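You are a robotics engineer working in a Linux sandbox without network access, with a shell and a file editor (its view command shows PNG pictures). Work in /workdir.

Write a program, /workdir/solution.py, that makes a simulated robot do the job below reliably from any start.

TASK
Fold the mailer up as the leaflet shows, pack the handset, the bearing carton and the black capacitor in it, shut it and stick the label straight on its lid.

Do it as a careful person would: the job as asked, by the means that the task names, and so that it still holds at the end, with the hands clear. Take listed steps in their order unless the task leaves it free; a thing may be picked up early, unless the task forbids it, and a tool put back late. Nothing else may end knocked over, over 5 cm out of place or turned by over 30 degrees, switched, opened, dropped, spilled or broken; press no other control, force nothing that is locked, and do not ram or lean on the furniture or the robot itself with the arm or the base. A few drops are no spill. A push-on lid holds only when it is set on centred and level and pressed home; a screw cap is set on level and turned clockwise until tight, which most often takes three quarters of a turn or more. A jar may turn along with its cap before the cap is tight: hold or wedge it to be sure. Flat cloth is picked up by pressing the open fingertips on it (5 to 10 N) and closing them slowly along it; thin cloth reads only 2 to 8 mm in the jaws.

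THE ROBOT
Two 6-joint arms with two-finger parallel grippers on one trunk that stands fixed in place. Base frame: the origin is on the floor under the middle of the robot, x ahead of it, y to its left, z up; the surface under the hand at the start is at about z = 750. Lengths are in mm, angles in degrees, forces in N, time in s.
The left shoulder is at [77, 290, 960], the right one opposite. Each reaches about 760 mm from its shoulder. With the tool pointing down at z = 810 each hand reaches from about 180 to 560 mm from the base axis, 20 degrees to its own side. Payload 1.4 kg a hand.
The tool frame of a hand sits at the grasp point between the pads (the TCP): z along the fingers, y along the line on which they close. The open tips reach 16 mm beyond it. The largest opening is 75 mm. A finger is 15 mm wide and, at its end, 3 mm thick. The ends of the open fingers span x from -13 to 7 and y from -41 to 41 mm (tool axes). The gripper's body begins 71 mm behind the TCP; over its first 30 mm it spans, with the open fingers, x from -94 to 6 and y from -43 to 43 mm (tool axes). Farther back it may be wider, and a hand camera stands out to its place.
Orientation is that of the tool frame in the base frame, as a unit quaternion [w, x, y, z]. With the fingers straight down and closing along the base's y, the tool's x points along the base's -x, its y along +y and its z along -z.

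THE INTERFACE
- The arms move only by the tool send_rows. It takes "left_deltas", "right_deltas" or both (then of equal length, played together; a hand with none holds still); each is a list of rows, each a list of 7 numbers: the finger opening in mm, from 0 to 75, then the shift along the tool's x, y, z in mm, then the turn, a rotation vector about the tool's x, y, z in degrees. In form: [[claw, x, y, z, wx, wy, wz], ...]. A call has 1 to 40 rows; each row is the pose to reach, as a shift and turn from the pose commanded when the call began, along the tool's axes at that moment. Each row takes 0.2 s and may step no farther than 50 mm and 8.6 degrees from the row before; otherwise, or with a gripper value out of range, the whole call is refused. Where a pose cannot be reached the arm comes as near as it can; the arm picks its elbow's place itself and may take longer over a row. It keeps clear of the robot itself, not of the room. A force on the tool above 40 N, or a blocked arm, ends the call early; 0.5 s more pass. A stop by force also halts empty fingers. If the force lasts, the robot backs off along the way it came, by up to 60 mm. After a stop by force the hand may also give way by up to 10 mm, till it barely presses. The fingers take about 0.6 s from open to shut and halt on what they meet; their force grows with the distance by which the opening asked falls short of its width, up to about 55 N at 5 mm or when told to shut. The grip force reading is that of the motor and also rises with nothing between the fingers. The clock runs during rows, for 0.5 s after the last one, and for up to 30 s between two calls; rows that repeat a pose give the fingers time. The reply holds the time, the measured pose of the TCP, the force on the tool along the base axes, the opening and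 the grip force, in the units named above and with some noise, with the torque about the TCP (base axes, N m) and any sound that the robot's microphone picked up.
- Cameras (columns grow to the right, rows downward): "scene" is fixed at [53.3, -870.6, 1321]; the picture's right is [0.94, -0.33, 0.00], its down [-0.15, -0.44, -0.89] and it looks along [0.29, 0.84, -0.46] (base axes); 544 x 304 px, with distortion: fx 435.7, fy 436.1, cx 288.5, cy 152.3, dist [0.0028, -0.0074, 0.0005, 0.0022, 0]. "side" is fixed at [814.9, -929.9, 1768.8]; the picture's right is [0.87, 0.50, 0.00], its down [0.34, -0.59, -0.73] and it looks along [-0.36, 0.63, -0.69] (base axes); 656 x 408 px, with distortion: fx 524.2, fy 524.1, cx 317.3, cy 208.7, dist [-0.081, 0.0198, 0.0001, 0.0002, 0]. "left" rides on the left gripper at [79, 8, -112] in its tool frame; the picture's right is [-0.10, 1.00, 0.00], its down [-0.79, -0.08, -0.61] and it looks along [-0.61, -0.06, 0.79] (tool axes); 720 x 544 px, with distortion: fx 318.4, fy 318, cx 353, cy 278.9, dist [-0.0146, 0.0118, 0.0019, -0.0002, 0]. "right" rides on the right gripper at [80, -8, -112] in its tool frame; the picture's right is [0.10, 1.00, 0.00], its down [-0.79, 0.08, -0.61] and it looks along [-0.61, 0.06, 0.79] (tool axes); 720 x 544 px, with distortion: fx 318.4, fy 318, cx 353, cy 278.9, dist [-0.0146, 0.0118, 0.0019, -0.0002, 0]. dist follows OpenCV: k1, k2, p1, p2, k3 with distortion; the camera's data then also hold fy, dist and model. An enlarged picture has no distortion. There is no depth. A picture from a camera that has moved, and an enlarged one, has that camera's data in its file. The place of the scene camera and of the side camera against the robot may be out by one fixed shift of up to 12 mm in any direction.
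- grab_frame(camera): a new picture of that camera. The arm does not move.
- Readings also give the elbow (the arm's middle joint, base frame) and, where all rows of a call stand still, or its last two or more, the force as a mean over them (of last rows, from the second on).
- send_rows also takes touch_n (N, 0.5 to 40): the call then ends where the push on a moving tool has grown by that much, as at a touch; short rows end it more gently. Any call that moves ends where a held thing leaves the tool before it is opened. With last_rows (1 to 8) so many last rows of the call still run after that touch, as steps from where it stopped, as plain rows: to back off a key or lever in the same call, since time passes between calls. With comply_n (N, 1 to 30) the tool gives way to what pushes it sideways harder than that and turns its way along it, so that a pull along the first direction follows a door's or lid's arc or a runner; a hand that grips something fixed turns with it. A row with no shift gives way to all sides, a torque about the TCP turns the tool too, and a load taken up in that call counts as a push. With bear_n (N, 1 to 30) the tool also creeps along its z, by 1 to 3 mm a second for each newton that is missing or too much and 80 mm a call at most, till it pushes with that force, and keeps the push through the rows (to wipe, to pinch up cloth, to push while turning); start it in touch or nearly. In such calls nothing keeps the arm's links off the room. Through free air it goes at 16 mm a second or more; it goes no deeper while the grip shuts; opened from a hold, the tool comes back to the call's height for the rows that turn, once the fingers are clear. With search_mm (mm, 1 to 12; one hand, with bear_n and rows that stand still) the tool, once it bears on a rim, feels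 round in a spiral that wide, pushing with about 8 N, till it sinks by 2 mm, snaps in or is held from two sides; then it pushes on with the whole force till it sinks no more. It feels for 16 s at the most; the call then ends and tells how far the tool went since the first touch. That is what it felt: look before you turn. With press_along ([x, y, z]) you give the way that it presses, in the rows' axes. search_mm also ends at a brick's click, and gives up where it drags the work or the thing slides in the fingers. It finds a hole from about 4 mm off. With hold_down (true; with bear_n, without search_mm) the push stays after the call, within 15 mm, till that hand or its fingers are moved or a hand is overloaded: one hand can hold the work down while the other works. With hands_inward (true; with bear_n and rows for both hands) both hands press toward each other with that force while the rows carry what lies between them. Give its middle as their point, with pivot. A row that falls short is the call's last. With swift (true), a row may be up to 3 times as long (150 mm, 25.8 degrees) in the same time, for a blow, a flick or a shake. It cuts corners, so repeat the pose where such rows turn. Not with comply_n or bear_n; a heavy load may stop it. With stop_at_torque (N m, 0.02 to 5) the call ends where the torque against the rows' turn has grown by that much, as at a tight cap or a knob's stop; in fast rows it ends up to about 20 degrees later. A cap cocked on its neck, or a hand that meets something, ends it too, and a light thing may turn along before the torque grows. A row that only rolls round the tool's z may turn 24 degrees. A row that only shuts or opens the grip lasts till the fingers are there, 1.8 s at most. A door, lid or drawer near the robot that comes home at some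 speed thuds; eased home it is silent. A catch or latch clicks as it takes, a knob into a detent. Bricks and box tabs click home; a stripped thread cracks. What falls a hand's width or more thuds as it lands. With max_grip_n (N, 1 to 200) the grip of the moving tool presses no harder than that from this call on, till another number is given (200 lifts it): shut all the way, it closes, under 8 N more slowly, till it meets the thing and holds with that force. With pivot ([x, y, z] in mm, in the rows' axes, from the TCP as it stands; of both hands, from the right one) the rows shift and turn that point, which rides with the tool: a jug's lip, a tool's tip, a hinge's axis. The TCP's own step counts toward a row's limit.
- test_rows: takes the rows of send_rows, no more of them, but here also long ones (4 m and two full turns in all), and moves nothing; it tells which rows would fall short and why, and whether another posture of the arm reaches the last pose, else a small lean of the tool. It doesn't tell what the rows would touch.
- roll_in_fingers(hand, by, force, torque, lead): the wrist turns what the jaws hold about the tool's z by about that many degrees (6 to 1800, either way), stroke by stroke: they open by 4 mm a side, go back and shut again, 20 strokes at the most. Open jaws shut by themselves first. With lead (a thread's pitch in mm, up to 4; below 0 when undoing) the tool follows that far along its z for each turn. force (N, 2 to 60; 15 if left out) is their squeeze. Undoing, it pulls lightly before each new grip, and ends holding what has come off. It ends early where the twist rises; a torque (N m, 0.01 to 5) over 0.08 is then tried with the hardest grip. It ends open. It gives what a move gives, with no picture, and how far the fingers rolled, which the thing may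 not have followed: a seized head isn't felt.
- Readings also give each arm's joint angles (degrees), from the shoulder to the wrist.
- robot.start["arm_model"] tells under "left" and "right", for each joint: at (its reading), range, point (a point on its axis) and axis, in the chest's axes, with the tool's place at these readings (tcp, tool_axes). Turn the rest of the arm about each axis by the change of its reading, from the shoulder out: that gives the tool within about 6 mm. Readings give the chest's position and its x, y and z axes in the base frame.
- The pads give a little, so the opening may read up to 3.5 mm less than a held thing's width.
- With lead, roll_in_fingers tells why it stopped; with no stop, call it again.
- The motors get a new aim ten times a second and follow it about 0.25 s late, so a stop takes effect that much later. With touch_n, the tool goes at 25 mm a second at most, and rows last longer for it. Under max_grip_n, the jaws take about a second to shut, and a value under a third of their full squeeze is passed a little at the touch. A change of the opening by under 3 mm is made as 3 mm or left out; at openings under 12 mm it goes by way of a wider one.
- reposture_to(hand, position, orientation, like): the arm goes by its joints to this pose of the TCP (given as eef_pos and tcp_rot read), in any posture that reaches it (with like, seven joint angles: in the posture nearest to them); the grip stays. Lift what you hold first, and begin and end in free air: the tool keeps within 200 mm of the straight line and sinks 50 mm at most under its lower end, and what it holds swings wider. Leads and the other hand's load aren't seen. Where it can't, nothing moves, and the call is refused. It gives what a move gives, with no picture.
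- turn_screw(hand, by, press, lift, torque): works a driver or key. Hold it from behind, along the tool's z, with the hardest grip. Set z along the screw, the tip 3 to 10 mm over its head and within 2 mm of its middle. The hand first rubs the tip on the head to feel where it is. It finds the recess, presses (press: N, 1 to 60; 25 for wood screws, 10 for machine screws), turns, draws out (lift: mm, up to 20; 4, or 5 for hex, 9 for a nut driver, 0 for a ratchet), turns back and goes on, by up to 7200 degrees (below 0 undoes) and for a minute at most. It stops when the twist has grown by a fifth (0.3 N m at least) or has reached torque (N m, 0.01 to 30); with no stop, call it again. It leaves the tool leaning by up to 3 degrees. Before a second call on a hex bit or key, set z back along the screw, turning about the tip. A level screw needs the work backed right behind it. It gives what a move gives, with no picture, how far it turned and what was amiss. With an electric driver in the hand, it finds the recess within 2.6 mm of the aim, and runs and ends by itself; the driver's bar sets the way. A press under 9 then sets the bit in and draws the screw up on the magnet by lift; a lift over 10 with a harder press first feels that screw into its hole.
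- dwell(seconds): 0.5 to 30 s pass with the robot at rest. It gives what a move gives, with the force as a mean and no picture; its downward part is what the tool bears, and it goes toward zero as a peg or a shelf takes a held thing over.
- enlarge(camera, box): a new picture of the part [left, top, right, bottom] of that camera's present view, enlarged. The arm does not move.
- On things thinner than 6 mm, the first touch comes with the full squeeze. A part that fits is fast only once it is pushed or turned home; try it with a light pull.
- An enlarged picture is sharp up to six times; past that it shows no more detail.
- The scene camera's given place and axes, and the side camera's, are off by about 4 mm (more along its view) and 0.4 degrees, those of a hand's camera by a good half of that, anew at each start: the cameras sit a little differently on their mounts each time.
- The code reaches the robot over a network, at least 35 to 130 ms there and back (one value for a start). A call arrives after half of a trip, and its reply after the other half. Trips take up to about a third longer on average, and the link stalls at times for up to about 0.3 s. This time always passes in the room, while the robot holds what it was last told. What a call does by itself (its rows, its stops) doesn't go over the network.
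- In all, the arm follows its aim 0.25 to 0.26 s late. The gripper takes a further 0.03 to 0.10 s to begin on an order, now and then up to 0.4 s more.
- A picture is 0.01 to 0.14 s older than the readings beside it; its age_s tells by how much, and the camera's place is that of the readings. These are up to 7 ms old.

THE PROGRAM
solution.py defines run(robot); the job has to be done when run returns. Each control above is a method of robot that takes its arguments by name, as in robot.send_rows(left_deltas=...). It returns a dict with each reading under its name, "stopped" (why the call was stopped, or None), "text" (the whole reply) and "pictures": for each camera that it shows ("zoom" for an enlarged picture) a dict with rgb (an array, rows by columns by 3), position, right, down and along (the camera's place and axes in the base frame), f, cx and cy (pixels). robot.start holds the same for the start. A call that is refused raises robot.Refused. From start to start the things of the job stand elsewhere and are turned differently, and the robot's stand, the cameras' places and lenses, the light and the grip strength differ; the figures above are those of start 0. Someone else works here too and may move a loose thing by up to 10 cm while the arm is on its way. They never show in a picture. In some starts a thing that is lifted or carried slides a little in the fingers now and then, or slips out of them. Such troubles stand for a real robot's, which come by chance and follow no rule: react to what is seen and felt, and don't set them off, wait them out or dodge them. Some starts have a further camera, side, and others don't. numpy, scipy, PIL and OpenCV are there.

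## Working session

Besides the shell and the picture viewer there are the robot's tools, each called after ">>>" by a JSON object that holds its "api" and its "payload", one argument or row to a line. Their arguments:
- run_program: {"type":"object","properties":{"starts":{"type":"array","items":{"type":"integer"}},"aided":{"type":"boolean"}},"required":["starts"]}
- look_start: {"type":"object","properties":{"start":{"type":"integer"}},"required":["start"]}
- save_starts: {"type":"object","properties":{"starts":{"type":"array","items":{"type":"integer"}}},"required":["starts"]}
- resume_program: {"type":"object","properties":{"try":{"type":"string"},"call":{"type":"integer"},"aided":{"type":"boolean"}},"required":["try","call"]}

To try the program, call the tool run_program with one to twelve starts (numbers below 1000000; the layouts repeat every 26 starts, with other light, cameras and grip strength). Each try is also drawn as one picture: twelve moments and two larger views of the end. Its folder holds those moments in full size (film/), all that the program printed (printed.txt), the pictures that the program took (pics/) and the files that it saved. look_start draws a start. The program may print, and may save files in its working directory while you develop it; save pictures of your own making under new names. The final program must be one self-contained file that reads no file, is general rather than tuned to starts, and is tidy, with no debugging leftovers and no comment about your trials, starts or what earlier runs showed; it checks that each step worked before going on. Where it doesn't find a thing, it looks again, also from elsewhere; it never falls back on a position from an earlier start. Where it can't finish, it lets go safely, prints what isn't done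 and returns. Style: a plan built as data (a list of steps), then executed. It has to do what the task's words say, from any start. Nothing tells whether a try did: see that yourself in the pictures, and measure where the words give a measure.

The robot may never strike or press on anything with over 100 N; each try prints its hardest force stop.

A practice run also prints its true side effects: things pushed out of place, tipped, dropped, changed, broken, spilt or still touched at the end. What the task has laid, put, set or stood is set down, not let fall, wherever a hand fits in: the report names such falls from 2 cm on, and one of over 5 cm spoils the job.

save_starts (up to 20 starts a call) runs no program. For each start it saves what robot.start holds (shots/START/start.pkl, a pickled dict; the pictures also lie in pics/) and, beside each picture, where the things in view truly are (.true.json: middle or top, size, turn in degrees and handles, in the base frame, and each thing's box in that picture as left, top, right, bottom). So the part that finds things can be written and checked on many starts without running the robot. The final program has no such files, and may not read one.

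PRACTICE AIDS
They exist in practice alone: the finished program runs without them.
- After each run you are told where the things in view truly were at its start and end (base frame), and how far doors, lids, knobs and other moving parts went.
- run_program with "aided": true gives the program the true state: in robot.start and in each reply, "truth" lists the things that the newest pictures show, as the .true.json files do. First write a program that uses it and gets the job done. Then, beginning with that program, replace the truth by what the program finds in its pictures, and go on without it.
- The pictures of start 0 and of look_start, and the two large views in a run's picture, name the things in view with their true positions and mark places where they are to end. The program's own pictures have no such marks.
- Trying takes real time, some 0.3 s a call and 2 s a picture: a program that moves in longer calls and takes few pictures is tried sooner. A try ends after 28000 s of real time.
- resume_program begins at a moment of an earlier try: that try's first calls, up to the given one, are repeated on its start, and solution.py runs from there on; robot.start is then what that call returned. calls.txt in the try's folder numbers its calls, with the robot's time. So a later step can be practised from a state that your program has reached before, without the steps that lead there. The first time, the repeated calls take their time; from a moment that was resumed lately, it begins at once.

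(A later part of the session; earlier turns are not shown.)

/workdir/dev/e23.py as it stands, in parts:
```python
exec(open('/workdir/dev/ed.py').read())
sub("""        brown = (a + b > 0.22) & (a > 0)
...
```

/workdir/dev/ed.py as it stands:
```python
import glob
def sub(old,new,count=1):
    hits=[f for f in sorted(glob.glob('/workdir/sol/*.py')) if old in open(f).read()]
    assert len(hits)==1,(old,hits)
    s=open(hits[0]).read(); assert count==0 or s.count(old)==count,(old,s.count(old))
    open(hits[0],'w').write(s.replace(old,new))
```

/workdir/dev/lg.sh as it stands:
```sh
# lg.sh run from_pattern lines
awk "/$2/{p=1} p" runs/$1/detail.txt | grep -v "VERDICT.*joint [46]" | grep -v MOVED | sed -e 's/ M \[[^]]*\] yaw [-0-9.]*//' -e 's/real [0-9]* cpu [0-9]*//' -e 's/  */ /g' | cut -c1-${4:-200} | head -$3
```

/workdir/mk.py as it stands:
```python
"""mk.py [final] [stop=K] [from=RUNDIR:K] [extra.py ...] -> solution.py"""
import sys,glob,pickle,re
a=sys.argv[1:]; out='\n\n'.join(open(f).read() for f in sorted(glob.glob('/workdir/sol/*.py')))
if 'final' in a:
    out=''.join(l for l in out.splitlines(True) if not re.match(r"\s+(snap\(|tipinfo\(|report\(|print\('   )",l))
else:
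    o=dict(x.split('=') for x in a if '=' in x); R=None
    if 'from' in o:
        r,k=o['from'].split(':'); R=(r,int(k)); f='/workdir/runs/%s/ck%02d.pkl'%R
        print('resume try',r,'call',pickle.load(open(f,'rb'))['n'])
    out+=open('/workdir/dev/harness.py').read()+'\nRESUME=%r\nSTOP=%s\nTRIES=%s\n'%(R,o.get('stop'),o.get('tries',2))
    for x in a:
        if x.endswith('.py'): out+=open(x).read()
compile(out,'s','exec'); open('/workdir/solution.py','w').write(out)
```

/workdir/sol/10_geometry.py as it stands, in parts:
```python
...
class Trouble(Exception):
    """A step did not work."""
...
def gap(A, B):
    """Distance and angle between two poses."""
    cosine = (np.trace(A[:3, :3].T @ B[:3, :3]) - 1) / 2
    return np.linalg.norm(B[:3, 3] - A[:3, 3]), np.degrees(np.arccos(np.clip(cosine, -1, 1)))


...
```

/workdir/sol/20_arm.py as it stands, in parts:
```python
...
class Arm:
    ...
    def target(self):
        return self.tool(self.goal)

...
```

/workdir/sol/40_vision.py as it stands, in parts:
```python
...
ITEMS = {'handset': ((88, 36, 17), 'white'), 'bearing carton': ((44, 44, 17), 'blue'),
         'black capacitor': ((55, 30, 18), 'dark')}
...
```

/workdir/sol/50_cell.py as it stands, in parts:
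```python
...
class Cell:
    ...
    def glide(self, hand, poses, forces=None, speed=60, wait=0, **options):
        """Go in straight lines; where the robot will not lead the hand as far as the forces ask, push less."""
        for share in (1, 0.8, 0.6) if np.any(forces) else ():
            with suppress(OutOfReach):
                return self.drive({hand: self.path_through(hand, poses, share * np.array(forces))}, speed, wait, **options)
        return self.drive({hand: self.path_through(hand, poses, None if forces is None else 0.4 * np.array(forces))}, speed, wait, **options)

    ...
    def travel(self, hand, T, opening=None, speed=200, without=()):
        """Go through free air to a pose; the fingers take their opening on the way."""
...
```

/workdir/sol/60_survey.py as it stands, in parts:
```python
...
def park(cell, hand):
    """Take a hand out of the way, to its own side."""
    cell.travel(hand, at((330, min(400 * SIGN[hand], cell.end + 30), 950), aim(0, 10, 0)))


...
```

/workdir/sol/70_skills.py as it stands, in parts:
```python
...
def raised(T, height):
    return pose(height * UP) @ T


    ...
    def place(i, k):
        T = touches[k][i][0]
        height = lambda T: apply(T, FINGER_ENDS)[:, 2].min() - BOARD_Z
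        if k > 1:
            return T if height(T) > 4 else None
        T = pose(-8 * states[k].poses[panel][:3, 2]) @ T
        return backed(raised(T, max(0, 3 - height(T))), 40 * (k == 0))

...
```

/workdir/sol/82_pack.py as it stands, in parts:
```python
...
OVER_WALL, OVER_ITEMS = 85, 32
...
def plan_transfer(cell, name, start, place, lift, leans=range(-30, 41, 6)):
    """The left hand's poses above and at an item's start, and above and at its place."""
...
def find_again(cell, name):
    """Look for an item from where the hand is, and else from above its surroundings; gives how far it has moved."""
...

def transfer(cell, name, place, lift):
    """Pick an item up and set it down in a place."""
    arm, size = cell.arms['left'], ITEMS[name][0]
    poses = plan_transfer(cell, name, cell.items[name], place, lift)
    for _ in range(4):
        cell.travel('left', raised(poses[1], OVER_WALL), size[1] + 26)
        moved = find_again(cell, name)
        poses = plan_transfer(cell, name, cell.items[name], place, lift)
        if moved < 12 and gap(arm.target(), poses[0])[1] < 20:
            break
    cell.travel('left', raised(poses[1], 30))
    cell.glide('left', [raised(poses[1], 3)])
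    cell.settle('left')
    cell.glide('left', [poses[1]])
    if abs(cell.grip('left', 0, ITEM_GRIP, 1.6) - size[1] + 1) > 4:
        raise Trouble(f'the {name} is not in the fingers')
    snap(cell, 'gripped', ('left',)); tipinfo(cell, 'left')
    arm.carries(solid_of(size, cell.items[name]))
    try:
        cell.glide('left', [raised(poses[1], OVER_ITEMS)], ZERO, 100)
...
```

```bash
cd /workdir && bash dev/lg.sh 080_start21 "== 20 " 70 240; cat sol/60_survey.py
```

```text
== 20 roll_side left (call 372)
 [385 t348 tilt 11.0 lack 27.9] (true [419.6 -4.6 773. ] 13 tilt 5) front 90/90 back 83/84 lid 4/2 LFE 91/91 LBE 116/? LW -10/-10 RO 6/2 RT 0/3
 [395 t351 tilt 16.0 lack 9.2] (true [420.7 -7.6 780. ] 12 tilt 8) front 90/90 back 83/84 lid 4/2 LFE 91/91 LBE 116/? LW -10/-10 RO 6/2 RT 0/4
 [405 t354 tilt 17.8 lack 7.8] (true [421.7 -8.6 781. ] 13 tilt 8) front 90/90 back 83/84 lid 4/2 LFE 91/91 LBE 116/? LW -10/-10 RO 6/2 RT 0/5
 [415 t358 tilt 19.4 lack 4.2] (true [422.7 -11.6 782. ] 12 tilt 8) front 90/90 back 83/84 lid 4/? LFE 91/91 LBE 116/? LW -10/-10 RO 6/2 RT 0/4
FAILED Trouble('the mailer is not where it should be') ['roll_side:2172', 'look:1219']
 [429 ] l tip(m) [-3.8 67.7 89.2] miss [ 6.2 -3.9 9. ] F [-4.3 2.5 1.5] w 0.0
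 [429 ] r tip(m) [-55.4 -32.3 34.1] miss [ 1.2 0.3 -0.2] F [-0.3 -0.8 13.5] w 1.5
 [433 t373 fail] (true [419.6 -1.6 763. ] 11 tilt 0) front 90/91 back 83/? lid 4/? LFE 91/91 LBE 116/95 LO 90/90 LT 21/28 LI 21/14 LW -10/?
Trying to fold the left ears in and roll the left wall over them: the mailer is not where it should be
 [457 t387 recovered] (true [419.6 -1.6 763. ] 12 tilt 0) front 90/83 back 53/? lid 4/? LFE 92/91 LBE 57/58 LO 46/45 LT 10/13 LI 3/1 LW -10/?
== 14 hold_box right (call 457)
 [472 t397 ] (true [416.6 -2.6 763. ] 11 tilt 0) front 91/90 back 53/55 lid 4/? LFE 92/91 LBE 57/? LO 46/? LT 10/13 LI 3/1 LW -10/?
== 15 shift_box right work_place (call 472)
 [486 t408 ] (true [423.6 -1.6 763. ] 0 tilt 0) front 91/90 back 55/56 lid 3/? LFE 92/91 LBE 57/? LO 46/? LT 10/13 LI 3/1 LW -10/?
== 16 square_back_wall left (call 486)
 [495 t420 squared] (true [423.6 -0.6 765. ] 0 tilt 2) front 91/92 back 95/92 lid 3/6 LFE 92/91 LBE 57/53 LO 46/? LT 10/? LI 3/? LW -10/-4
 [495 ] l tip(m) [ 56.1 97.4 120.3] miss [2. 0.2 5. ] F [ 3.2 0.8 -0.5] w 0.0
 [503 t427 ] (true [423.6 -0.6 763. ] 0 tilt 0) front 91/90 back 81/81 lid 3/? LFE 92/91 LBE 57/? LO 46/? LT 10/? LI 3/1 LW -10/-9
== 17 fold_ear left back (call 503)
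 [519 t441 pushed] (true [423.6 -0.6 763. ] 0 tilt 0) front 91/90 back 81/71 lid 3/3 LFE 92/91 LBE 149/144 LO 46/13 LT 10/13 LI 3/? LW -10/?
 [519 ] l tip(m) [32.4 53. 21.2] miss [-0.4 -0.9 -0.3] F [-2. 2.6 -0.5] w 0.0
 [528 t451 swept] (true [423.6 0.4 763. ] 0 tilt 0) front 91/90 back 70/71 lid 3/? LFE 92/61 LBE 83/83 LO 46/? LT 10/? LI 3/? LW -10/?
 [528 t451 ] (true [423.6 0.4 763. ] 0 tilt 0) front 91/90 back 70/71 lid 3/? LFE 92/61 LBE 83/83 LO 46/? LT 10/? LI 3/? LW -10/?
== 18 fold_ear left front (call 528)
== 19 square_back_wall left (call 528)
 [537 t462 squared] (true [423.6 0.4 764. ] 0 tilt 1) front 91/91 back 95/92 lid 3/5 LFE 92/62 LBE 83/83 LO 46/? LT 10/? LI 3/? LW -10/-0
 [537 ] l tip(m) [ 57.7 97.9 121.6] miss [ 0.8 -0.7 4. ] F [ 2.5 1.6 -1. ] w 0.0
FAILED Trouble('the mailer is not where it should be') ['square_back_wall:2079', 'look:1219']
 [545 ] l tip(m) [-16.9 117.8 170.4] miss [ 0.3 0.3 -0.3] F [0.6 0. 1.3] w 0.0
 [545 ] r tip(m) [-55.4 -30.7 34.4] miss [1.7 0.7 3.5] F [-1.9 -2.8 17.1] w 1.5
 [549 t469 fail] (true [424.6 0.4 763. ] 0 tilt 0) front 91/90 back 86/81 lid 3/3 LFE 92/62 LBE 83/? LO 46/? LT 10/? LI 3/? LW -10/-7
Trying to fold the left ears in and roll the left wall over them: the mailer is not where it should be
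 [569 t480 recovered] (true [424.6 0.4 763. ] 0 tilt 0) front 91/? back 82/? lid 3/3 LFE 70/73 LBE 84/83 LO 14/? LT 13/13 LW -10/-7
Not done: fold the left ears in and roll the left wall over them; let the box go; fold the right ears in and roll the right wall over them; draw the box to where it is packed; pack the bearing carton; pack the black capacitor; pack the hand
 [578 t488 end] (true [424.6 0.4 763. ] 0 tilt 0) front 91/? back 82/? lid 3/? LFE 70/73 LBE 84/? LO 14/12 LT 13/13 LW -10/-7
# ---------------------------------------------------------------------------- getting to know the place

STATIONS = 7


def park(cell, hand):
    """Take a hand out of the way, to its own side."""
    cell.travel(hand, at((330, min(400 * SIGN[hand], cell.end + 30), 950), aim(0, 10, 0)))


def find_mailer(cell):
    """Find the flat blank roughly, in the first pictures or else from above the board."""
    views = [View(picture) for picture in cell.robot.start['pictures'].values()]
    cell.mailer = Mailer(lying(450, 0, 0))
    for hand in (*HANDS, None):
        floor = find_blank(views, range(-180, 180, 4))
        if floor is not None:
            cell.mailer, cell.end = Mailer(floor), floor[1, 3] + 370
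            return
        if hand:
            cell.travel(hand, cell.vantage(hand, np.array([450, 150 * SIGN[hand], BOARD_Z]), 330))
            views = [cell.view(hand)]
    raise Trouble('the blank is not to be seen')


def calibration_poses(cell, hand):
    """Poses that show the blank from as many different postures as can be."""
    arm, points = cell.arms[hand], cell.obstacles(hand)
    random = np.random.default_rng(1)
    options = []
    for _ in range(3000):
        R = aim(random.uniform(-180, 180), random.uniform(0, 50), random.uniform(-180, 180))
        target = cell.mailer.point('floor', *random.uniform((-20, -70), (130, 70)))
        q = arm.readings_for(at(target - random.uniform(270, 340) * R @ SIGHT, R, arm.mount[:3, 3]))
        if (R @ SIGHT)[2] < -0.72 and joint_margin(q) > 8 and cell.room(hand, q, points) > 25:
            options.append(q)
            if len(options) == 90:
                break
    chosen = [arm.goal]
    while options and len(chosen) <= STATIONS:
        novelty = [min(np.linalg.norm((q - p) * (1, 1, 1, 1, 1, 0.5)) for p in chosen) for q in options]
        chosen.append(options.pop(np.argmax(novelty)))
    return [arm.tool(q) for q in sorted(chosen[1:], key=lambda q: q[5])]


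def calibrate_arms(cell):
    """Learn each arm's errors from how its camera sees the flat blank."""
    sightings, shifts = [], {}
    for hand in ('right', 'left'):
        park(cell, hand)
    for hand, arm in cell.arms.items():
        views = []
        for T in calibration_poses(cell, hand):
            cell.travel(hand, T, 75)
            view = cell.view(hand)
            view.doubt = (25, 5)
            views.append(view)
            floor = find_blank([view], cell.mailer.yaw() + np.arange(-12, 13, 3))
            if floor is not None:
                seen, share = fit_mailer([view], Mailer(floor), np.full(6, 1e-3), {}, (30, 20, 12, 8, 5, 3, 3))
                if share > 0.6:
                    sightings.append((hand, arm.joints, inv(seen.floor) @ view.camera))
        if sum(sighting[0] == hand for sighting in sightings) < 4:
            raise Trouble(f'the {hand} camera sees too little of the blank')
        shifts[hand] = fingertip_shift(views, arm)
        park(cell, hand)
    floor, misfit = calibrate(cell.arms, sightings, shifts, cell.mailer.floor)
    if misfit > 1.5:
        raise Trouble('the pictures of the blank do not agree')
    cell.mailer = Mailer(floor)
    for camera in cell.fixed:
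        view = cell.view(camera)
        given, view.doubt = view.camera, (14, 0.6)
        if fit_mailer([view], cell.mailer, np.full(6, 1e-3), {}, (45, 30, 20, 12, 8, 5, 3, 3))[1] > 0.6:
            cell.corrections[camera] = view.camera @ inv(given)


def views_from_above(cell, hand, spots):
    """One more picture each time, from above the next spot."""
    views = []
    for x, y in spots:
        with suppress(Trouble):
            cell.travel(hand, cell.vantage(hand, np.array([x, y, BOARD_Z]), 310, heading=0, lean=15))
            views.append(cell.view(hand))
            yield views


def on_board(cell):
    return lambda x, y: (cell.edge - 10 < x) & (x < cell.edge + BOARD_DEPTH) & (y < cell.end + 10)


def spot_item(cell, name, views, near=None, radius=0, z=BOARD_Z):
    """Look for an item near a point, where its outline is enough to tell it, or else anywhere on the board."""
    size, colour = ITEMS[name]
    board = corners((cell.edge + 4, cell.edge + BOARD_DEPTH - 6), (cell.end - 650, cell.end - 4), (BOARD_Z,))[[0, 1, 3, 2]]
    away = lambda point, x, y: np.hypot(x - point[0], y - point[1])

    def allowed(x, y):
        free = np.all([away(T[:2, 3], x, y) > 24 for other, T in cell.items.items() if other != name], axis=0)
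        return free & (on_board(cell)(x, y) if near is None else away(near, x, y) < radius + size[0] / 2)

    T, match = find_block([view.within(board) for view in views], colour, size, z, allowed, 0.15 * (near is None))
    if match > 0.4:
        cell.items[name] = T
    return match > 0.4


def search_spots(cell):
    """Beside the blank till the board's near edge is known, then all over the board's left part."""
    for shift in ((-140, 300), (-220, 220), (-60, 380)):
        if cell.edge is None:
            yield cell.mailer.point('back', 83, 0)[:2] + shift
    if cell.edge is not None:
        yield from np.add((cell.edge, cell.end), [(55, -170), (170, -130), (40, -70), (40, -280), (200, -260)])


def find_items(cell):
    """Find the board's near edge, its left end and the three items."""
    for views in views_from_above(cell, 'left', search_spots(cell)):
        cell.edge = cell.edge or find_board_edge(views, cell.mailer.floor[1, 3] + 150)
        cell.end = max(cell.end, find_board_end(views[-1]))
        if len(views) > 1 and cell.edge and all([spot_item(cell, name, views) or spot_item(cell, name, views[-1:]) for name in ITEMS]):
            return park(cell, 'left')
    raise Trouble('not all items are to be seen')


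def spot_label(cell, views):
    label, match = find_block(views, 'white', (LABEL, LABEL, 0), LABEL_Z, on_board(cell))
    if match > 0.4:
        cell.label = pose(label[:3, 3], rz(wrap(yaw_of(label), 90)))
    return match > 0.4


def find_label(cell):
    near = cell.mailer.point('back', 83, 0) + (-60, -320, 0) if cell.label is None else cell.label[:3, 3]
    for views in views_from_above(cell, 'right', near[:2] + [(0, 0), (-70, 70), (-40, -100), (60, 120)]):
        if len(views) > 1 and spot_label(cell, views):
            cell.unseen = NOTHING
            return
    raise Trouble('the label is not to be seen')


def survey(cell):
    find_items(cell)
    find_label(cell)
    park(cell, 'right')
```

```bash
cd /workdir && cat > dev/e24.py <<'EOF'
exec(open('/workdir/dev/ed.py').read())
old=open('/workdir/sol/82_pack.py').read()
a=old.index('def transfer('); b=old.index("    cell.glide('left', [raised(poses[1], 3)])")
sub(old[a:b],'''def home_in(cell, name, place, lift):
    """Bring the open hand close over an item, looking at it on the way; gives the poses of its transfer."""
    poses = plan_transfer(cell, name, cell.items[name], place, lift)
    height = OVER_WALL
    for _ in range(7):
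        cell.travel('left', raised(poses[1], height), ITEMS[name][0][1] + 26)
        moved = find_again(cell, name)
        poses = plan_transfer(cell, name, cell.items[name], place, lift)
        steady = moved < (12 if height == OVER_WALL else 5) and gap(cell.arms['left'].target(), poses[1])[1] < 20
        if steady and height == OVER_ITEMS:
            return poses
        height = OVER_ITEMS if steady else OVER_WALL
    raise Trouble(f'the {name} does not stay where it is seen')


def transfer(cell, name, place, lift):
    """Pick an item up and set it down in a place."""
    arm, size = cell.arms['left'], ITEMS[name][0]
    park(cell, 'right')
    poses = home_in(cell, name, place, lift)
    cell.travel('left', raised(poses[1], OVER_ITEMS))
''')
EOF
python3 dev/e24.py; sleep 420; cat dev/dry_a.txt dev/dryA.txt dev/dryB.txt | cut -c1-250
```

```text
0 ok t409 cpu 44 refusals 0 [426.6 -21.6 762.8] 0
    aside black capacitor True [346. 245.] [410. 430.] 90
2 ok t440 cpu 44 refusals 0 [425.3   2.2 762.8] 0
4 ok t393 cpu 45 refusals 0 [426.9  -0.8 762.8] 1
6 ok t396 cpu 43 refusals 0 [424.9  -5.3 762.8] 0
    aside handset True [471. 241.] [470. 295.] 90
    aside bearing carton True [366. 227.] [545. 295.] 90
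8 ok t442 cpu 49 refusals 0 [429.1  -2.8 762.8] -1
    aside bearing carton True [353. 157.] [365. 280.] 90
    aside black capacitor True [438. 197.] [530. 265.] 90
10 ok t448 cpu 49 refusals 0 [426.4 -20.8 762.8] 2
    aside handset True [482. 153.] [380. 235.] 30
    aside black capacitor True [294.  61.] [485. 235.] 90
12 ok t462 cpu 46 refusals 0 [430.9 -55.1 762.8] 1
    aside handset True [478. 259.] [530. 310.] 90
14 ok t437 cpu 42 refusals 0 [428.3   4.2 762.8] 4
    aside bearing carton True [475. 218.] [395. 280.] 120
16 ok t436 cpu 44 refusals 0 [427.9  -0.5 762.8] 1
    aside handset True [479. 260.] [410. 325.] 90
18 ok t422 cpu 44 refusals 1 [428.6  -3.2 762.8] 2
    aside handset True [462. 212.] [410. 235.] 0
20 ok t421 cpu 45 refusals 0 [425.9 -46.8 762.8] -3
    aside handset True [478. 202.] [485. 295.] 90
1 ok t409 cpu 45 refusals 0 [423.8  22.7 762.8] 3
3 ok t405 cpu 43 refusals 0 [429.1  -6.4 762.8] -2
    aside bearing carton True [278. 113.] [470. 295.] 90
5 ok t413 cpu 48 refusals 0 [427.2 -20.9 762.8] 3
    aside handset True [429. 160.] [320. 265.] 90
7 ok t427 cpu 50 refusals 0 [423.3 -17.5 762.8] 2
9 ok t403 cpu 41 refusals 0 [432.   -1.3 762.8] 2
    aside handset True [429. 310.] [470. 355.] 90
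11 ok t428 cpu 41 refusals 0 [424.9  -0.2 762.8] 0
    aside handset True [440. 227.] [410. 295.] 90
    aside black capacitor True [284. 148.] [485. 295.] 90
13 ok t441 cpu 45 refusals 0 [426.8  -2.8 762.8] 0
15 ok t402 cpu 42 refusals 0 [423.9   4.3 762.8] 1
    aside bearing carton True [259. 199.] [350. 295.] 90
    aside black capacitor True [472. 187.] [515. 295.] 90
    aside handset True [431. 287.] [440. 310.] 90
17 ok t464 cpu 47 refusals 0 [423.4  -1.8 762.8] 0
    aside handset True [433. 202.] [350. 265.] 90
19 ok t405 cpu 45 refusals 0 [422.8 -21.4 762.8] 3
    aside black capacitor True [472. 244.] [410. 295.] 90
21 ok t433 cpu 44 refusals 0 [423.3  -0.7 762.8] 0
```

```bash
cd /workdir && cat sol/84_shut.py sol/86_label.py; sleep 100; tail -8 dev/dry_a.txt
```

```text
# ---------------------------------------------------------------------------- shutting the lid

LID_PARTS = {'back': 2, 'lid': 4, 'tuck': 4, 'left wing': 4, 'right wing': 4}
FLAPS = {'tuck': ([(273, -38)], 60, 48), 'left wing': ([(180, 118)], 92, 85), 'right wing': ([(180, -118)], 92, 85)}
FLAP_LEANS = (30, 45, 57, 70, 82)


def look_at_box(cell):
    for hand in HANDS:
        watch(cell, hand)
    cell.look(HANDS, {'front': 2} | LID_PARTS, (12, 12, 0.3, 0.2, 0.2, 6))


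def hold_lid(cell, hand, panel):
    """Steady the upright lid, through its flat wing or by its folded tuck, and press the box onto the board."""
    s, opening = SIGN[hand], 36 if panel == 'tuck' else 58
    if panel == 'tuck':
        bends = cell.mailer.angles['tuck'] - np.array([0, 8, 16])
        grip = pinch_poses(cell, hand, 'tuck', (253, 15 * s), [cell.mailer], 180 + s * np.arange(0, 51, 10), list(bends),
                           opening=opening)[1]
    else:
        bends = [95 - cell.mailer.angles['back']]
        grip = pinch_poses(cell, hand, 'lid', (180, 74 * s), [cell.mailer], -s * np.arange(90, 141, 10), bends, opening=opening,
                           through=(panel,))[1]
        cell.mailer = cell.mailer.folded({'lid': bends[0]})
    pinch(cell, hand, grip, opening)
    cell.grip(hand, 0, 45)
    cell.glide(hand, [grip], -9 * UP)
    cell.look(HANDS, LID_PARTS, (3, 3, 1, 1, 1, 2))


def fold_flap(cell, hand, flap):
    """Fold a flap of the lid over till it stays where it will go into the box."""
    fold_over(cell, hand, flap, *FLAPS[flap], LID_PARTS, 110, rotations=leaning(cell, FLAP_LEANS))


def release_lid(cell, hand):
    cell.glide(hand, [cell.arms[hand].target()], ZERO)
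    let_go(cell, hand, 30, 85)
    watch(cell, hand, 110)
    cell.look(HANDS, LID_PARTS)


LID_MOMENT = 150                        # N mm
LID_SPOT, TUCK_SPOT = 180, 272          # near its hinge, the push on the lid also presses the box onto the board
AJAR, DIPPED, SHUT = 54, 68, 91         # the lid before and after the tuck's edge passes the front wall, and home
TUCKED = 114


def tuck_poses(cell, hand, box):
    """How to push the tuck in under the lid that stands ajar; the last state is that after the lid has dipped."""
    states = stages(box, 'tuck', TUCKED, 15)
    states.append(states[-1].folded({'lid': DIPPED}))
    spots = [(TUCK_SPOT - 14 * (state is states[-1]), 10 * SIGN[hand]) for state in states]
    forces = push_forces(states, 'tuck', spots[0])
    return sweep_poses(cell, hand, 'tuck', spots, states, forces, leaning(cell, (30, 45, 57))), forces, states


def plan_shutting(cell):
    """Which hand presses the lid down and how; the other one first keeps the box from sliding along, then tucks."""
    box = cell.mailer
    ajar = box.folded({'lid': max(AJAR, box.angles['lid'] + 2)})
    states = stages(box, 'lid', ajar.angles['lid'], 15) + [ajar.folded({'lid': lid, 'tuck': 100}) for lid in (DIPPED, SHUT)]
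    places = [np.interp(state.angles['lid'], (0, AJAR), (210, LID_SPOT)) for state in states]
    forces = [state.poses['lid'][:3, 2] * LID_MOMENT / (x - 118) for state, x in zip(states, places)]
    for hand in nearer_first(box.floor[:3, 3]):
        other, s = OTHER[hand], SIGN[hand]
        with suppress(Trouble):
            tucking = swept_by(cell, other, tuck_poses(cell, other, ajar)[0])
            poses = sweep_poses(cell, hand, 'lid', [(x, 10 * s) for x in places], states, forces, beside=tucking)[:-2]
            stop = sweep_poses(cell, other, 'front', (-102, -18 * s), [ajar], [ZERO], leaning(cell, (45, 57, 70)),
                               beside=swept_by(cell, hand, poses))
            return hand, poses, forces[:-2], stop, ajar
    raise Trouble('the hands have no room to shut the lid')


def look_at_lid(cell):
    cell.look(HANDS, {'lid': 6, 'tuck': 8, 'front': 2, 'back': 1}, (6, 6, 0.5, 1, 1, 3))


def turn_on(cell, hand, panel, angle, force):
    """Turn a panel further with the fingertips that rest on it."""
    box, arm = cell.mailer, cell.arms[hand]
    spot = apply(inv(box.poses[panel]), arm.tip())
    states = stages(box, panel, angle, 12)[1:]
    poses = [pose(state.point(panel, *spot) - arm.tip()) @ arm.tool() for state in states]
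    push_through(cell, hand, poses, [force * state.poses[panel][:3, 2] for state in states], 40, 4)
    cell.mailer = states[-1]


def bring_to(cell, hand, panel, angle, force, within=3):
    """Turn a panel of the lid on till it is seen at an angle."""
    for _ in range(3):
        if abs(cell.mailer.angles[panel] - angle) < within:
            return
        turn_on(cell, hand, panel, angle, force)
        look_at_lid(cell)
    if abs(cell.mailer.angles[panel] - angle) > 1.6 * within:
        raise Trouble(f'the {panel} does not follow the {hand} hand')


def lower_lid(cell):
    """Press the lid down till it stands ajar; gives the hand that holds it there."""
    hand, poses, forces, stop, ajar = plan_shutting(cell)
    other = OTHER[hand]
    cell.approach(other, stop[0], 0)
    cell.glide(other, stop[1:])
    cell.settle(other)
    cell.travel(hand, poses[0], 0)
    cell.glide(hand, poses[1:3])
    cell.glide(other, stop[-1:], 1.5 * ajar.floor[:3, 0])
    push_through(cell, hand, poses[3:], forces[1:], 40, 4)
    cell.mailer = ajar
    cell.glide(other, stop[1::-1], ZERO)
    watch(cell, other, 70)
    look_at_lid(cell)
    bring_to(cell, hand, 'lid', AJAR, 2)
    return hand


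def shut_lid(cell):
    """Lower the lid with one hand, steer its tuck in behind the front wall with the other, and push it home."""
    if cell.mailer.angles['lid'] > DIPPED - 4:
        return
    hand = lower_lid(cell)
    other = OTHER[hand]
    poses, forces, states = tuck_poses(cell, other, cell.mailer)
    cell.travel(other, poses[0], 0)
    cell.glide(other, poses[1:3])
    push_through(cell, other, poses[3:-1], forces[1:-1], 40, 4)
    cell.mailer = states[-2]
    look_at_lid(cell)
    bring_to(cell, other, 'tuck', TUCKED, 2.5)
    bring_to(cell, hand, 'lid', DIPPED, 4)
    cell.glide(other, [backed(pose(-8 * cell.mailer.floor[:3, 0]) @ cell.arms[other].target(), 40)], ZERO)
    watch(cell, other, 70)
    push_home(cell, hand)


def push_home(cell, hand):
    turn_on(cell, hand, 'lid', SHUT, 3)
    cell.mailer = cell.mailer.folded({'tuck': 89})
    cell.glide(hand, [cell.arms[hand].target()], -6 * UP, wait=4)
    lift_off(cell, hand, 50)
    watch(cell, hand)
    cell.look(HANDS, {'lid': 8}, (8, 8, 0.5, 0.5, 0.5, 4))


def press_lid(cell):
    """Push the lid home again if it has risen."""
    box = cell.mailer
    if DIPPED - 4 < box.angles['lid'] < SHUT - 3:
        hand = nearer_first(box.floor[:3, 3])[0]
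        come_down(cell, hand, pin_pose(cell, hand, [box.point('lid', 205, 0, -CARD / 2)], without=('lid',)), 1, most=25)
        push_home(cell, hand)
# ---------------------------------------------------------------------------- the label

LABEL_ON_LID = (173.5, -19)
LABEL_BEND = np.array([-LABEL / 6, 0, 0])      # the label bends up here, about where it leaves its feeder
LABEL_TAIL = LABEL / 2 - LABEL_BEND[0]
LABEL_PRESS = 7
PEEL = ((15, 8), (20, 16), (20, 24), (15, 34), (5, 48), (0, 85))      # curl and lift


def label_place(cell):
    """Where the label is to lie, turned as on its feeder."""
    return pose(cell.mailer.point('lid', *LABEL_ON_LID, -CARD / 2), rz(cell.mailer.yaw()))


def corner_grip(pitch, flip, heading, x=-33, y=-35):
    """The tool on the label's near right corner, which is bent up by a pitch, in the label's frame."""
    return about(LABEL_BEND, ry(pitch)) @ at((x, y, 0), rz(heading) @ [[0, 0, 1], [flip, 0, 0], [0, flip, 0]])


def peeling(label, curl, lift):
    """The frame of the pinched corner, curled up toward the label's middle and lifted."""
    return label @ pose((lift / 4, lift / 8, lift)) @ about((0, -LABEL / 6, 0), rx(-curl))


def laying(place, slope):
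    """The label's frame while its far edge is on its place and the rest still slopes."""
    return place @ pose((LABEL_TAIL * (1 - np.cos(np.radians(slope))), 0, LABEL_TAIL * np.sin(np.radians(slope))))


def label_outline(place, slope, pitch, sag):
    """The corners of a label that is being laid; its left side sags."""
    points = []
    for y, less in ((-LABEL / 2, 0), (LABEL / 2, sag)):
        bend = laying(place, slope - less)
        points += [apply(place, (LABEL / 2, y, 0)), apply(bend, LABEL_BEND + (0, y, 0)),
                   apply(bend @ about(LABEL_BEND, ry(pitch)), (-LABEL / 2, y, 0))]
    return np.array(points)


def plan_labelling(cell):
    """The grip that serves both to peel the label and to lay it."""
    grips = list(product((34, 40, 48, 56), (1, -1), range(0, 76, 15)))
    place = label_place(cell)
    frames = [pose(shift) @ cell.label for shift in ((-30, 0, -12), (0, 0, -10), ZERO)]
    frames += [peeling(cell.label, *stage) for stage in ((30, 8), *PEEL[1::2])] + [raised(laying(place, 55), 14), place]
    scenes = [cell.obstacles('right', without=('other hand', 'label'))] * len(frames)
    poses = cell.choose('right', grips, lambda grip, k: frames[k] @ corner_grip(*grip), scenes, [30] * 3 + [0] * (len(frames) - 4) + [10],
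                        penalties=np.array([abs(pitch - 40) / 4 + abs(heading - 30) / 10 for pitch, _, heading in grips]))
    return min(grips, key=lambda grip: gap(place @ corner_grip(*grip), poses[-1])[1])


def peel_label(cell):
    """Pinch the label's overhanging corner and peel it off the feeder; where it holds, the corner is curled more."""
    find_label(cell)
    chosen = plan_labelling(cell)
    place, grip = label_place(cell), corner_grip(*chosen)
    over = [pose((0, 30, height)) @ place @ grip for height in (0, 60, 120)]
    cell.travel('left', cell.vantage('left', place[:3, 3] + 25 * UP, 290, cell.mailer.yaw() - 100, 32, beside=swept_by(cell, 'right', over)))
    cell.travel('right', pose((-30, 0, -12)) @ cell.label @ grip, 30)
    cell.settle('right', 2, 1)
    cell.glide('right', [raised(cell.label @ grip, -10), cell.label @ grip], speed=40)
    cell.grip('right', 0, PINCH_FORCE, 1.0)
    for curl, lift in PEEL:
        for more in (0, 15, -25, 15):
            insist(cell, 'right', peeling(cell.label, curl + more, lift) @ grip, ZERO, 30 + lift / 3)
            tipinfo(cell, 'right')
            if cell.miss('right')[2] < 11:
                break
        else:
            raise Trouble('the label does not come off')
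    cell.label_grip = chosen
    cell.look(['left'], {'lid': 2}, (8, 8, 0.3, 0.2, 0.2, 3))


def label_offset(cell, hand, slope, pitch):
    """How far from its place the label's far edge lies on the lid, as a shift and turn in the label's frame."""
    place, views = label_place(cell), [cell.view(hand)]
    offset = lambda p: pose((p[0], p[1], 0), rz(p[2]))
    match = lambda p: match_solid(views, 'white', label_outline(place @ offset(p), slope, pitch, p[3] * (slope > 0)))
    guess = max(product(range(-15, 16, 5), range(-15, 16, 5), range(-18, 19, 6), (0,)), key=match)
    found, value = climb(lambda p: match(p) - 0.0004 * p[3] ** 2, guess, (3, 3, 3, 3), 5)
    print('   label', found, value)
    if value < 0.4:
        raise Trouble('the label is not on the lid')
    return offset(found)


def lay_label(cell):
    """Set the label's far edge on the lid, slide it to its place by sight and let the rest down."""
    if cell.label_grip is None:
        return
    grip, pitch = corner_grip(*cell.label_grip), cell.label_grip[0]
    place = label_place(cell) @ pose((-4, 0, 0))
    insist(cell, 'right', raised(laying(place, 55), 20) @ grip, ZERO, 90)
    cell.settle('right')
    for slope in (55, 40, 28):
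        insist(cell, 'right', laying(place, slope) @ grip, None, 40)
    for _ in range(4):
        insist(cell, 'right', laying(place, 18) @ grip, None, 30)
        cell.settle('right')
        offset = label_offset(cell, 'left', 18, pitch)
        place = place @ inv(offset)
        report(cell)
        if np.less(gap(offset, np.eye(4)), (1.5, 1)).all():
            break
    insist(cell, 'right', laying(place, 0) @ grip, None, 25, wait=0.4)


def press_spots(cell, spots, last_force=0):
    """Press the label on at these spots with the left fingertips; with a last force they stay on the last one."""
    points = apply(label_place(cell), np.c_[spots, np.zeros(len(spots))])
    rotations, forces = leaning(cell, (0, 15, 30, 42)), np.outer([LABEL_PRESS] * (len(spots) - 1) + [max(LABEL_PRESS, last_force)], -UP)
    poses = cell.choose('left', rotations, lambda R, k: standing(points[k], R), [cell.obstacles('left')] * len(points),
                        penalties=np.array([10 * (1 + R[2, 2]) for R in rotations]), forces=forces)
    cell.travel('left', raised(poses[0], 30), 0)
    for T, force in zip(poses, forces):
        cell.glide('left', [raised(T, 16), raised(T, 3)], ZERO, 70)
        cell.glide('left', [T, T], [ZERO, force], 40, wait=0.2)
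        tipinfo(cell, 'left')
        if T is not poses[-1] or not last_force:
            lift_off(cell, 'left', 16)


def stick_label(cell):
    """Press the label's far part on and hold it down while the fingers come off its glue."""
    if cell.label_grip is not None:
        press_spots(cell, [(33, 0), (33, 33), (33, -33), (0, 33), (0, 0), (6, -20)], 12)
        cell.grip('right', 10)
        insist(cell, 'right', backed(cell.arms['right'].target(), 48), ZERO, 25)
        cell.label_grip = None
        snap(cell, 'released', ('side',))
        lift_off(cell, 'left', 16)


def smooth_label(cell):
    """Press the label's near part on, and see that it lies on the lid."""
    watch(cell, 'right')
    press_spots(cell, [(-33, 0), (-33, -33), (-33, 33)])
    watch(cell, 'left')
    cell.look(HANDS, {'lid': 4})
    label_offset(cell, 'left', 0, 0)
    cell.labelled = True
17 ok t464 cpu 47 refusals 0 [423.4  -1.8 762.8] 0
    aside handset True [433. 202.] [350. 265.] 90
19 ok t405 cpu 45 refusals 0 [422.8 -21.4 762.8] 3
    aside black capacitor True [472. 244.] [410. 295.] 90
21 ok t433 cpu 44 refusals 0 [423.3  -0.7 762.8] 0
23 ok t456 cpu 63 refusals 0 [426.2   2.9 762.8] 0
    aside black capacitor True [337. 230.] [425. 295.] 90
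25 ok t425 cpu 42 refusals 0 [429.3   0.5 762.8] 0
```

```bash
cd /workdir && grep -c " ok " dev/dry_a.txt; python3 mk.py tries=2
```

```text
26
```

>>> {"api": "run_program", "payload": {
  "starts": [0,1,5,7,9,10,11,12,13,19,21,22],
  "aided": true
}}

```text
start 0: the program ran to its end; ended at 1124 s after 1321 calls; force stops 0; side effects: none; picture: runs/081_start0/film.png
truly, at the start (base frame, mm): mailer middle [337.0, -90.0, 763.0], turned -90.0 degrees; handset middle [257.0, 289.0, 770.0], turned 30.0 degrees; mailer inside top [341.0, -90.0, 764.0], turned -90.0 degrees; bearing carton middle [340.0, 298.0, 770.0], turned -171.0 degrees; black capacitor middle [414.0, 258.0, 771.0], turned 12.0 degrees; label middle [377.0, -410.0, 837.0], turned -90.0 degrees; mailer left inner wall middle [337.0, 93.0, 763.0], turned to -0.0 degrees (shut 90.0, open 0.0); mailer left wall top middle [337.0, 60.0, 763.0], turned to -0.0 degrees (shut 90.0, open 0.0); mailer left outer wall middle [337.0, 27.0, 763.0], turned to 0.0 degrees (shut 90.0, open 0.0); mailer left front ear middle [252.0, 18.0, 763.0], turned to -0.0 degrees (shut 90.0, open 0.0); mailer front wall middle [250.0, -90.0, 763.0], turned to 0.0 degrees (shut 90.0, open 0.0); mailer left back ear middle [422.0, 18.0, 763.0], turned to 0.0 degrees (shut 90.0, open 0.0); mailer right front ear middle [252.0, -198.0, 763.0], turned to -0.0 degrees (shut 90.0, open 0.0); mailer right outer wall middle [337.0, -207.0, 763.0], turned to 0.0 degrees (shut 90.0, open 0.0); mailer right wall top middle [337.0, -240.0, 763.0], turned to -0.0 degrees (shut 90.0, open 0.0); mailer back wall middle [424.0, -90.0, 763.0], turned to -0.0 degrees (shut 90.0, open 0.0)
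truly, at the end (base frame, mm): mailer middle [432.0, -32.0, 763.0], turned -92.0 degrees; handset middle [431.0, -30.0, 772.0], turned 88.0 degrees; mailer inside top [436.0, -32.0, 764.0], turned -92.0 degrees; bearing carton middle [435.0, -80.0, 772.0], turned -85.0 degrees; black capacitor middle [431.0, 14.0, 773.0], turned -8.0 degrees; label middle [431.0, -58.0, 824.0], turned -89.0 degrees; label feeder middle [410.0, -410.0, 799.0], turned -90.0 degrees; mailer right wall top middle [429.0, -116.0, 825.0], turned to 88.0 degrees (shut 90.0, open 0.0); mailer right front ear middle [397.0, -114.0, 793.0], turned to 89.5 degrees (shut 90.0, open 0.0); mailer right outer wall middle [429.0, -118.0, 794.0], turned to 89.6 degrees (shut 90.0, open 0.0); mailer right inner wall middle [429.0, -113.0, 795.0], turned to 91.7 degrees (shut 90.0, open 0.0); mailer right lid wing middle [429.0, -109.0, 800.0], turned to 91.7 degrees (shut 90.0, open 0.0); mailer right back ear middle [460.0, -117.0, 792.0], turned to 89.5 degrees (shut 90.0, open 0.0); mailer left wall top middle [435.0, 52.0, 825.0], turned to 87.0 degrees (shut 90.0, open 0.0); mailer left front ear middle [403.0, 53.0, 793.0], turned to 89.5 degrees (shut 90.0, open 0.0); mailer left outer wall middle [435.0, 54.0, 794.0], turned to 89.6 degrees (shut 90.0, open 0.0)
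truly, parts that move: mailer left inner wall turns from 90 (shut) to 0 (open) degrees: -0 at the start, -0 to 105.9 on the way, 92.4 at the end; mailer left wall top turns from 90 (shut) to 0 (open) degrees: -0 at the start, -0 to 90.9 on the way, 87 at the end; mailer left outer wall turns from 90 (shut) to 0 (open) degrees: 0 at the start, -0.4 to 90.4 on the way, 89.6 at the end; mailer left front ear turns from 90 (shut) to 0 (open) degrees: -0 at the start, -5.6 to 150.6 on the way, 89.5 at the end; mailer front wall turns from 90 (shut) to 0 (open) degrees: 0 at the start, -6 to 142.6 on the way, 89.4 at the end; mailer left back ear turns from 90 (shut) to 0 (open) degrees: 0 at the start, -14 to 144.7 on the way, 89.5 at the end; mailer right front ear turns from 90 (shut) to 0 (open) degrees: -0 at the start, -0.9 to 153.7 on the way, 89.5 at the end; mailer right outer wall turns from 90 (shut) to 0 (open) degrees: 0 at the start, 0 to 90.4 on the way, 89.6 at the end
Trying to fold the left ears in and roll the left wall over them: the back wall has sunk
Trying to pack the handset: stopped in row 7 (left hand): the held thing left the tool; the commanded pose is now the measured one
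The mailer is folded, packed, shut and labelled.

start 1: the program ran to its end; ended at 1209 s after 1307 calls; force stops 0; side effects: none; picture: runs/081_start1/film.png
truly, at the start (base frame, mm): mailer middle [387.0, -48.0, 763.0], turned -90.0 degrees; handset middle [478.0, 202.0, 770.0], turned -55.0 degrees; mailer inside top [391.0, -48.0, 764.0], turned -90.0 degrees; bearing carton middle [275.0, 178.0, 770.0], turned 119.0 degrees; black capacitor middle [408.0, 295.0, 771.0], turned 101.0 degrees; label middle [427.0, -368.0, 837.0], turned -90.0 degrees; label feeder middle [460.0, -368.0, 799.0], turned -90.0 degrees; mailer right inner wall middle [387.0, -231.0, 763.0], turned to -0.0 degrees (shut 90.0, open 0.0); mailer right wall top middle [387.0, -198.0, 763.0], turned to -0.0 degrees (shut 90.0, open 0.0); mailer right front ear middle [301.0, -156.0, 763.0], turned to -0.0 degrees (shut 90.0, open 0.0); mailer right outer wall middle [387.0, -165.0, 763.0], turned to 0.0 degrees (shut 90.0, open 0.0); mailer left inner wall middle [387.0, 135.0, 763.0], turned to -0.0 degrees (shut 90.0, open 0.0); mailer right back ear middle [472.0, -156.0, 763.0], turned to 0.0 degrees (shut 90.0, open 0.0); mailer left wall top middle [387.0, 102.0, 763.0], turned to -0.0 degrees (shut 90.0, open 0.0); new armature middle [519.0, -760.0, 828.0], turned -90.0 degrees
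truly, at the end (base frame, mm): mailer middle [432.0, 21.0, 763.0], turned -88.0 degrees; handset middle [429.0, 24.0, 772.0], turned -89.0 degrees; mailer inside top [436.0, 21.0, 764.0], turned -88.0 degrees; bearing carton middle [433.0, -25.0, 772.0], turned -172.0 degrees; black capacitor middle [429.0, 67.0, 773.0], turned 171.0 degrees; label middle [433.0, -11.0, 826.0], turned -84.0 degrees; label feeder middle [460.0, -368.0, 799.0], turned -90.0 degrees; mailer left wall top middle [429.0, 105.0, 825.0], turned to 87.5 degrees (shut 90.0, open 0.0); mailer left front ear middle [397.0, 103.0, 793.0], turned to 89.5 degrees (shut 90.0, open 0.0); mailer left outer wall middle [429.0, 107.0, 794.0], turned to 89.6 degrees (shut 90.0, open 0.0); mailer left inner wall middle [429.0, 102.0, 795.0], turned to 91.8 degrees (shut 90.0, open 0.0); mailer left lid wing middle [429.0, 97.0, 800.0], turned to 93.5 degrees (shut 90.0, open 0.0); mailer left back ear middle [460.0, 105.0, 792.0], turned to 89.5 degrees (shut 90.0, open 0.0); mailer right wall top middle [435.0, -63.0, 825.0], turned to 89.0 degrees (shut 90.0, open 0.0); mailer right front ear middle [403.0, -64.0, 793.0], turned to 89.5 degrees (shut 90.0, open 0.0); mailer right outer wall middle [435.0, -65.0, 794.0], turned to 89.6 degrees (shut 90.0, open 0.0)
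truly, parts that move: mailer right inner wall turns from 90 (shut) to 0 (open) degrees: -0 at the start, -0 to 102.9 on the way, 91.3 at the end; mailer right wall top turns from 90 (shut) to 0 (open) degrees: -0 at the start, -0 to 101.1 on the way, 89 at the end; mailer right front ear turns from 90 (shut) to 0 (open) degrees: -0 at the start, -1.8 to 153.8 on the way, 89.5 at the end; mailer right outer wall turns from 90 (shut) to 0 (open) degrees: 0 at the start, 0 to 90.4 on the way, 89.6 at the end; mailer left inner wall turns from 90 (shut) to 0 (open) degrees: -0 at the start, -0 to 104.1 on the way, 91.8 at the end; mailer right back ear turns from 90 (shut) to 0 (open) degrees: 0 at the start, -1.3 to 143.6 on the way, 89.5 at the end; mailer left wall top turns from 90 (shut) to 0 (open) degrees: -0 at the start, -0 to 94.5 on the way, 87.5 at the end; mailer right lid wing turns from 90 (shut) to 0 (open) degrees: 0 at the start, 0 to 156.6 on the way, 89.9 at the end
Trying to fold the left ears in and roll the left wall over them: the back wall has sunk
Trying to pack the bearing carton: stopped in row 3 (left hand): the held thing left the tool; the commanded pose is now the measured one
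The mailer is folded, packed, shut and labelled.

start 5: the program ran to its end; ended at 1153 s after 1210 calls; force stops 0; side effects: none; picture: runs/081_start5/film.png
truly, at the start (base frame, mm): mailer middle [387.0, -90.0, 763.0], turned -90.0 degrees; handset middle [264.0, 234.0, 770.0], turned -167.0 degrees; mailer inside top [391.0, -90.0, 764.0], turned -90.0 degrees; bearing carton middle [278.0, 113.0, 770.0], turned 102.0 degrees; black capacitor middle [389.0, 250.0, 771.0], turned 103.0 degrees; label middle [427.0, -410.0, 837.0], turned -90.0 degrees; mailer right front ear middle [302.0, -198.0, 763.0], turned to -0.0 degrees (shut 90.0, open 0.0); mailer front wall middle [300.0, -90.0, 763.0], turned to 0.0 degrees (shut 90.0, open 0.0); mailer left inner wall middle [387.0, 93.0, 763.0], turned to -0.0 degrees (shut 90.0, open 0.0); mailer right outer wall middle [387.0, -207.0, 763.0], turned to 0.0 degrees (shut 90.0, open 0.0); mailer left wall top middle [387.0, 60.0, 763.0], turned to -0.0 degrees (shut 90.0, open 0.0); mailer left front ear middle [302.0, 18.0, 763.0], turned to -0.0 degrees (shut 90.0, open 0.0); mailer right wall top middle [387.0, -240.0, 763.0], turned to -0.0 degrees (shut 90.0, open 0.0); mailer left outer wall middle [387.0, 27.0, 763.0], turned to 0.0 degrees (shut 90.0, open 0.0); mailer right inner wall middle [387.0, -273.0, 763.0], turned to -0.0 degrees (shut 90.0, open 0.0); mailer right back ear middle [472.0, -198.0, 763.0], turned to 0.0 degrees (shut 90.0, open 0.0)
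truly, at the end (base frame, mm): mailer middle [435.0, -32.0, 763.0], turned -93.0 degrees; handset middle [439.0, -29.0, 772.0], turned -94.0 degrees; mailer inside top [439.0, -32.0, 764.0], turned -93.0 degrees; bearing carton middle [430.0, -79.0, 772.0], turned -177.0 degrees; black capacitor middle [440.0, 15.0, 773.0], turned 167.0 degrees; label middle [430.0, -58.0, 824.0], turned -92.0 degrees; label feeder middle [460.0, -410.0, 799.0], turned -90.0 degrees; mailer right wall top middle [430.0, -116.0, 825.0], turned to 87.7 degrees (shut 90.0, open 0.0); mailer right front ear middle [399.0, -114.0, 793.0], turned to 89.5 degrees (shut 90.0, open 0.0); mailer right outer wall middle [430.0, -118.0, 794.0], turned to 89.6 degrees (shut 90.0, open 0.0); mailer right inner wall middle [431.0, -113.0, 795.0], turned to 91.9 degrees (shut 90.0, open 0.0); mailer right lid wing middle [431.0, -109.0, 800.0], turned to 90.9 degrees (shut 90.0, open 0.0); mailer right back ear middle [461.0, -117.0, 792.0], turned to 89.5 degrees (shut 90.0, open 0.0); mailer left wall top middle [439.0, 52.0, 825.0], turned to 86.9 degrees (shut 90.0, open 0.0); mailer left front ear middle [408.0, 53.0, 793.0], turned to 89.5 degrees (shut 90.0, open 0.0); mailer left outer wall middle [439.0, 54.0, 794.0], turned to 89.6 degrees (shut 90.0, open 0.0)
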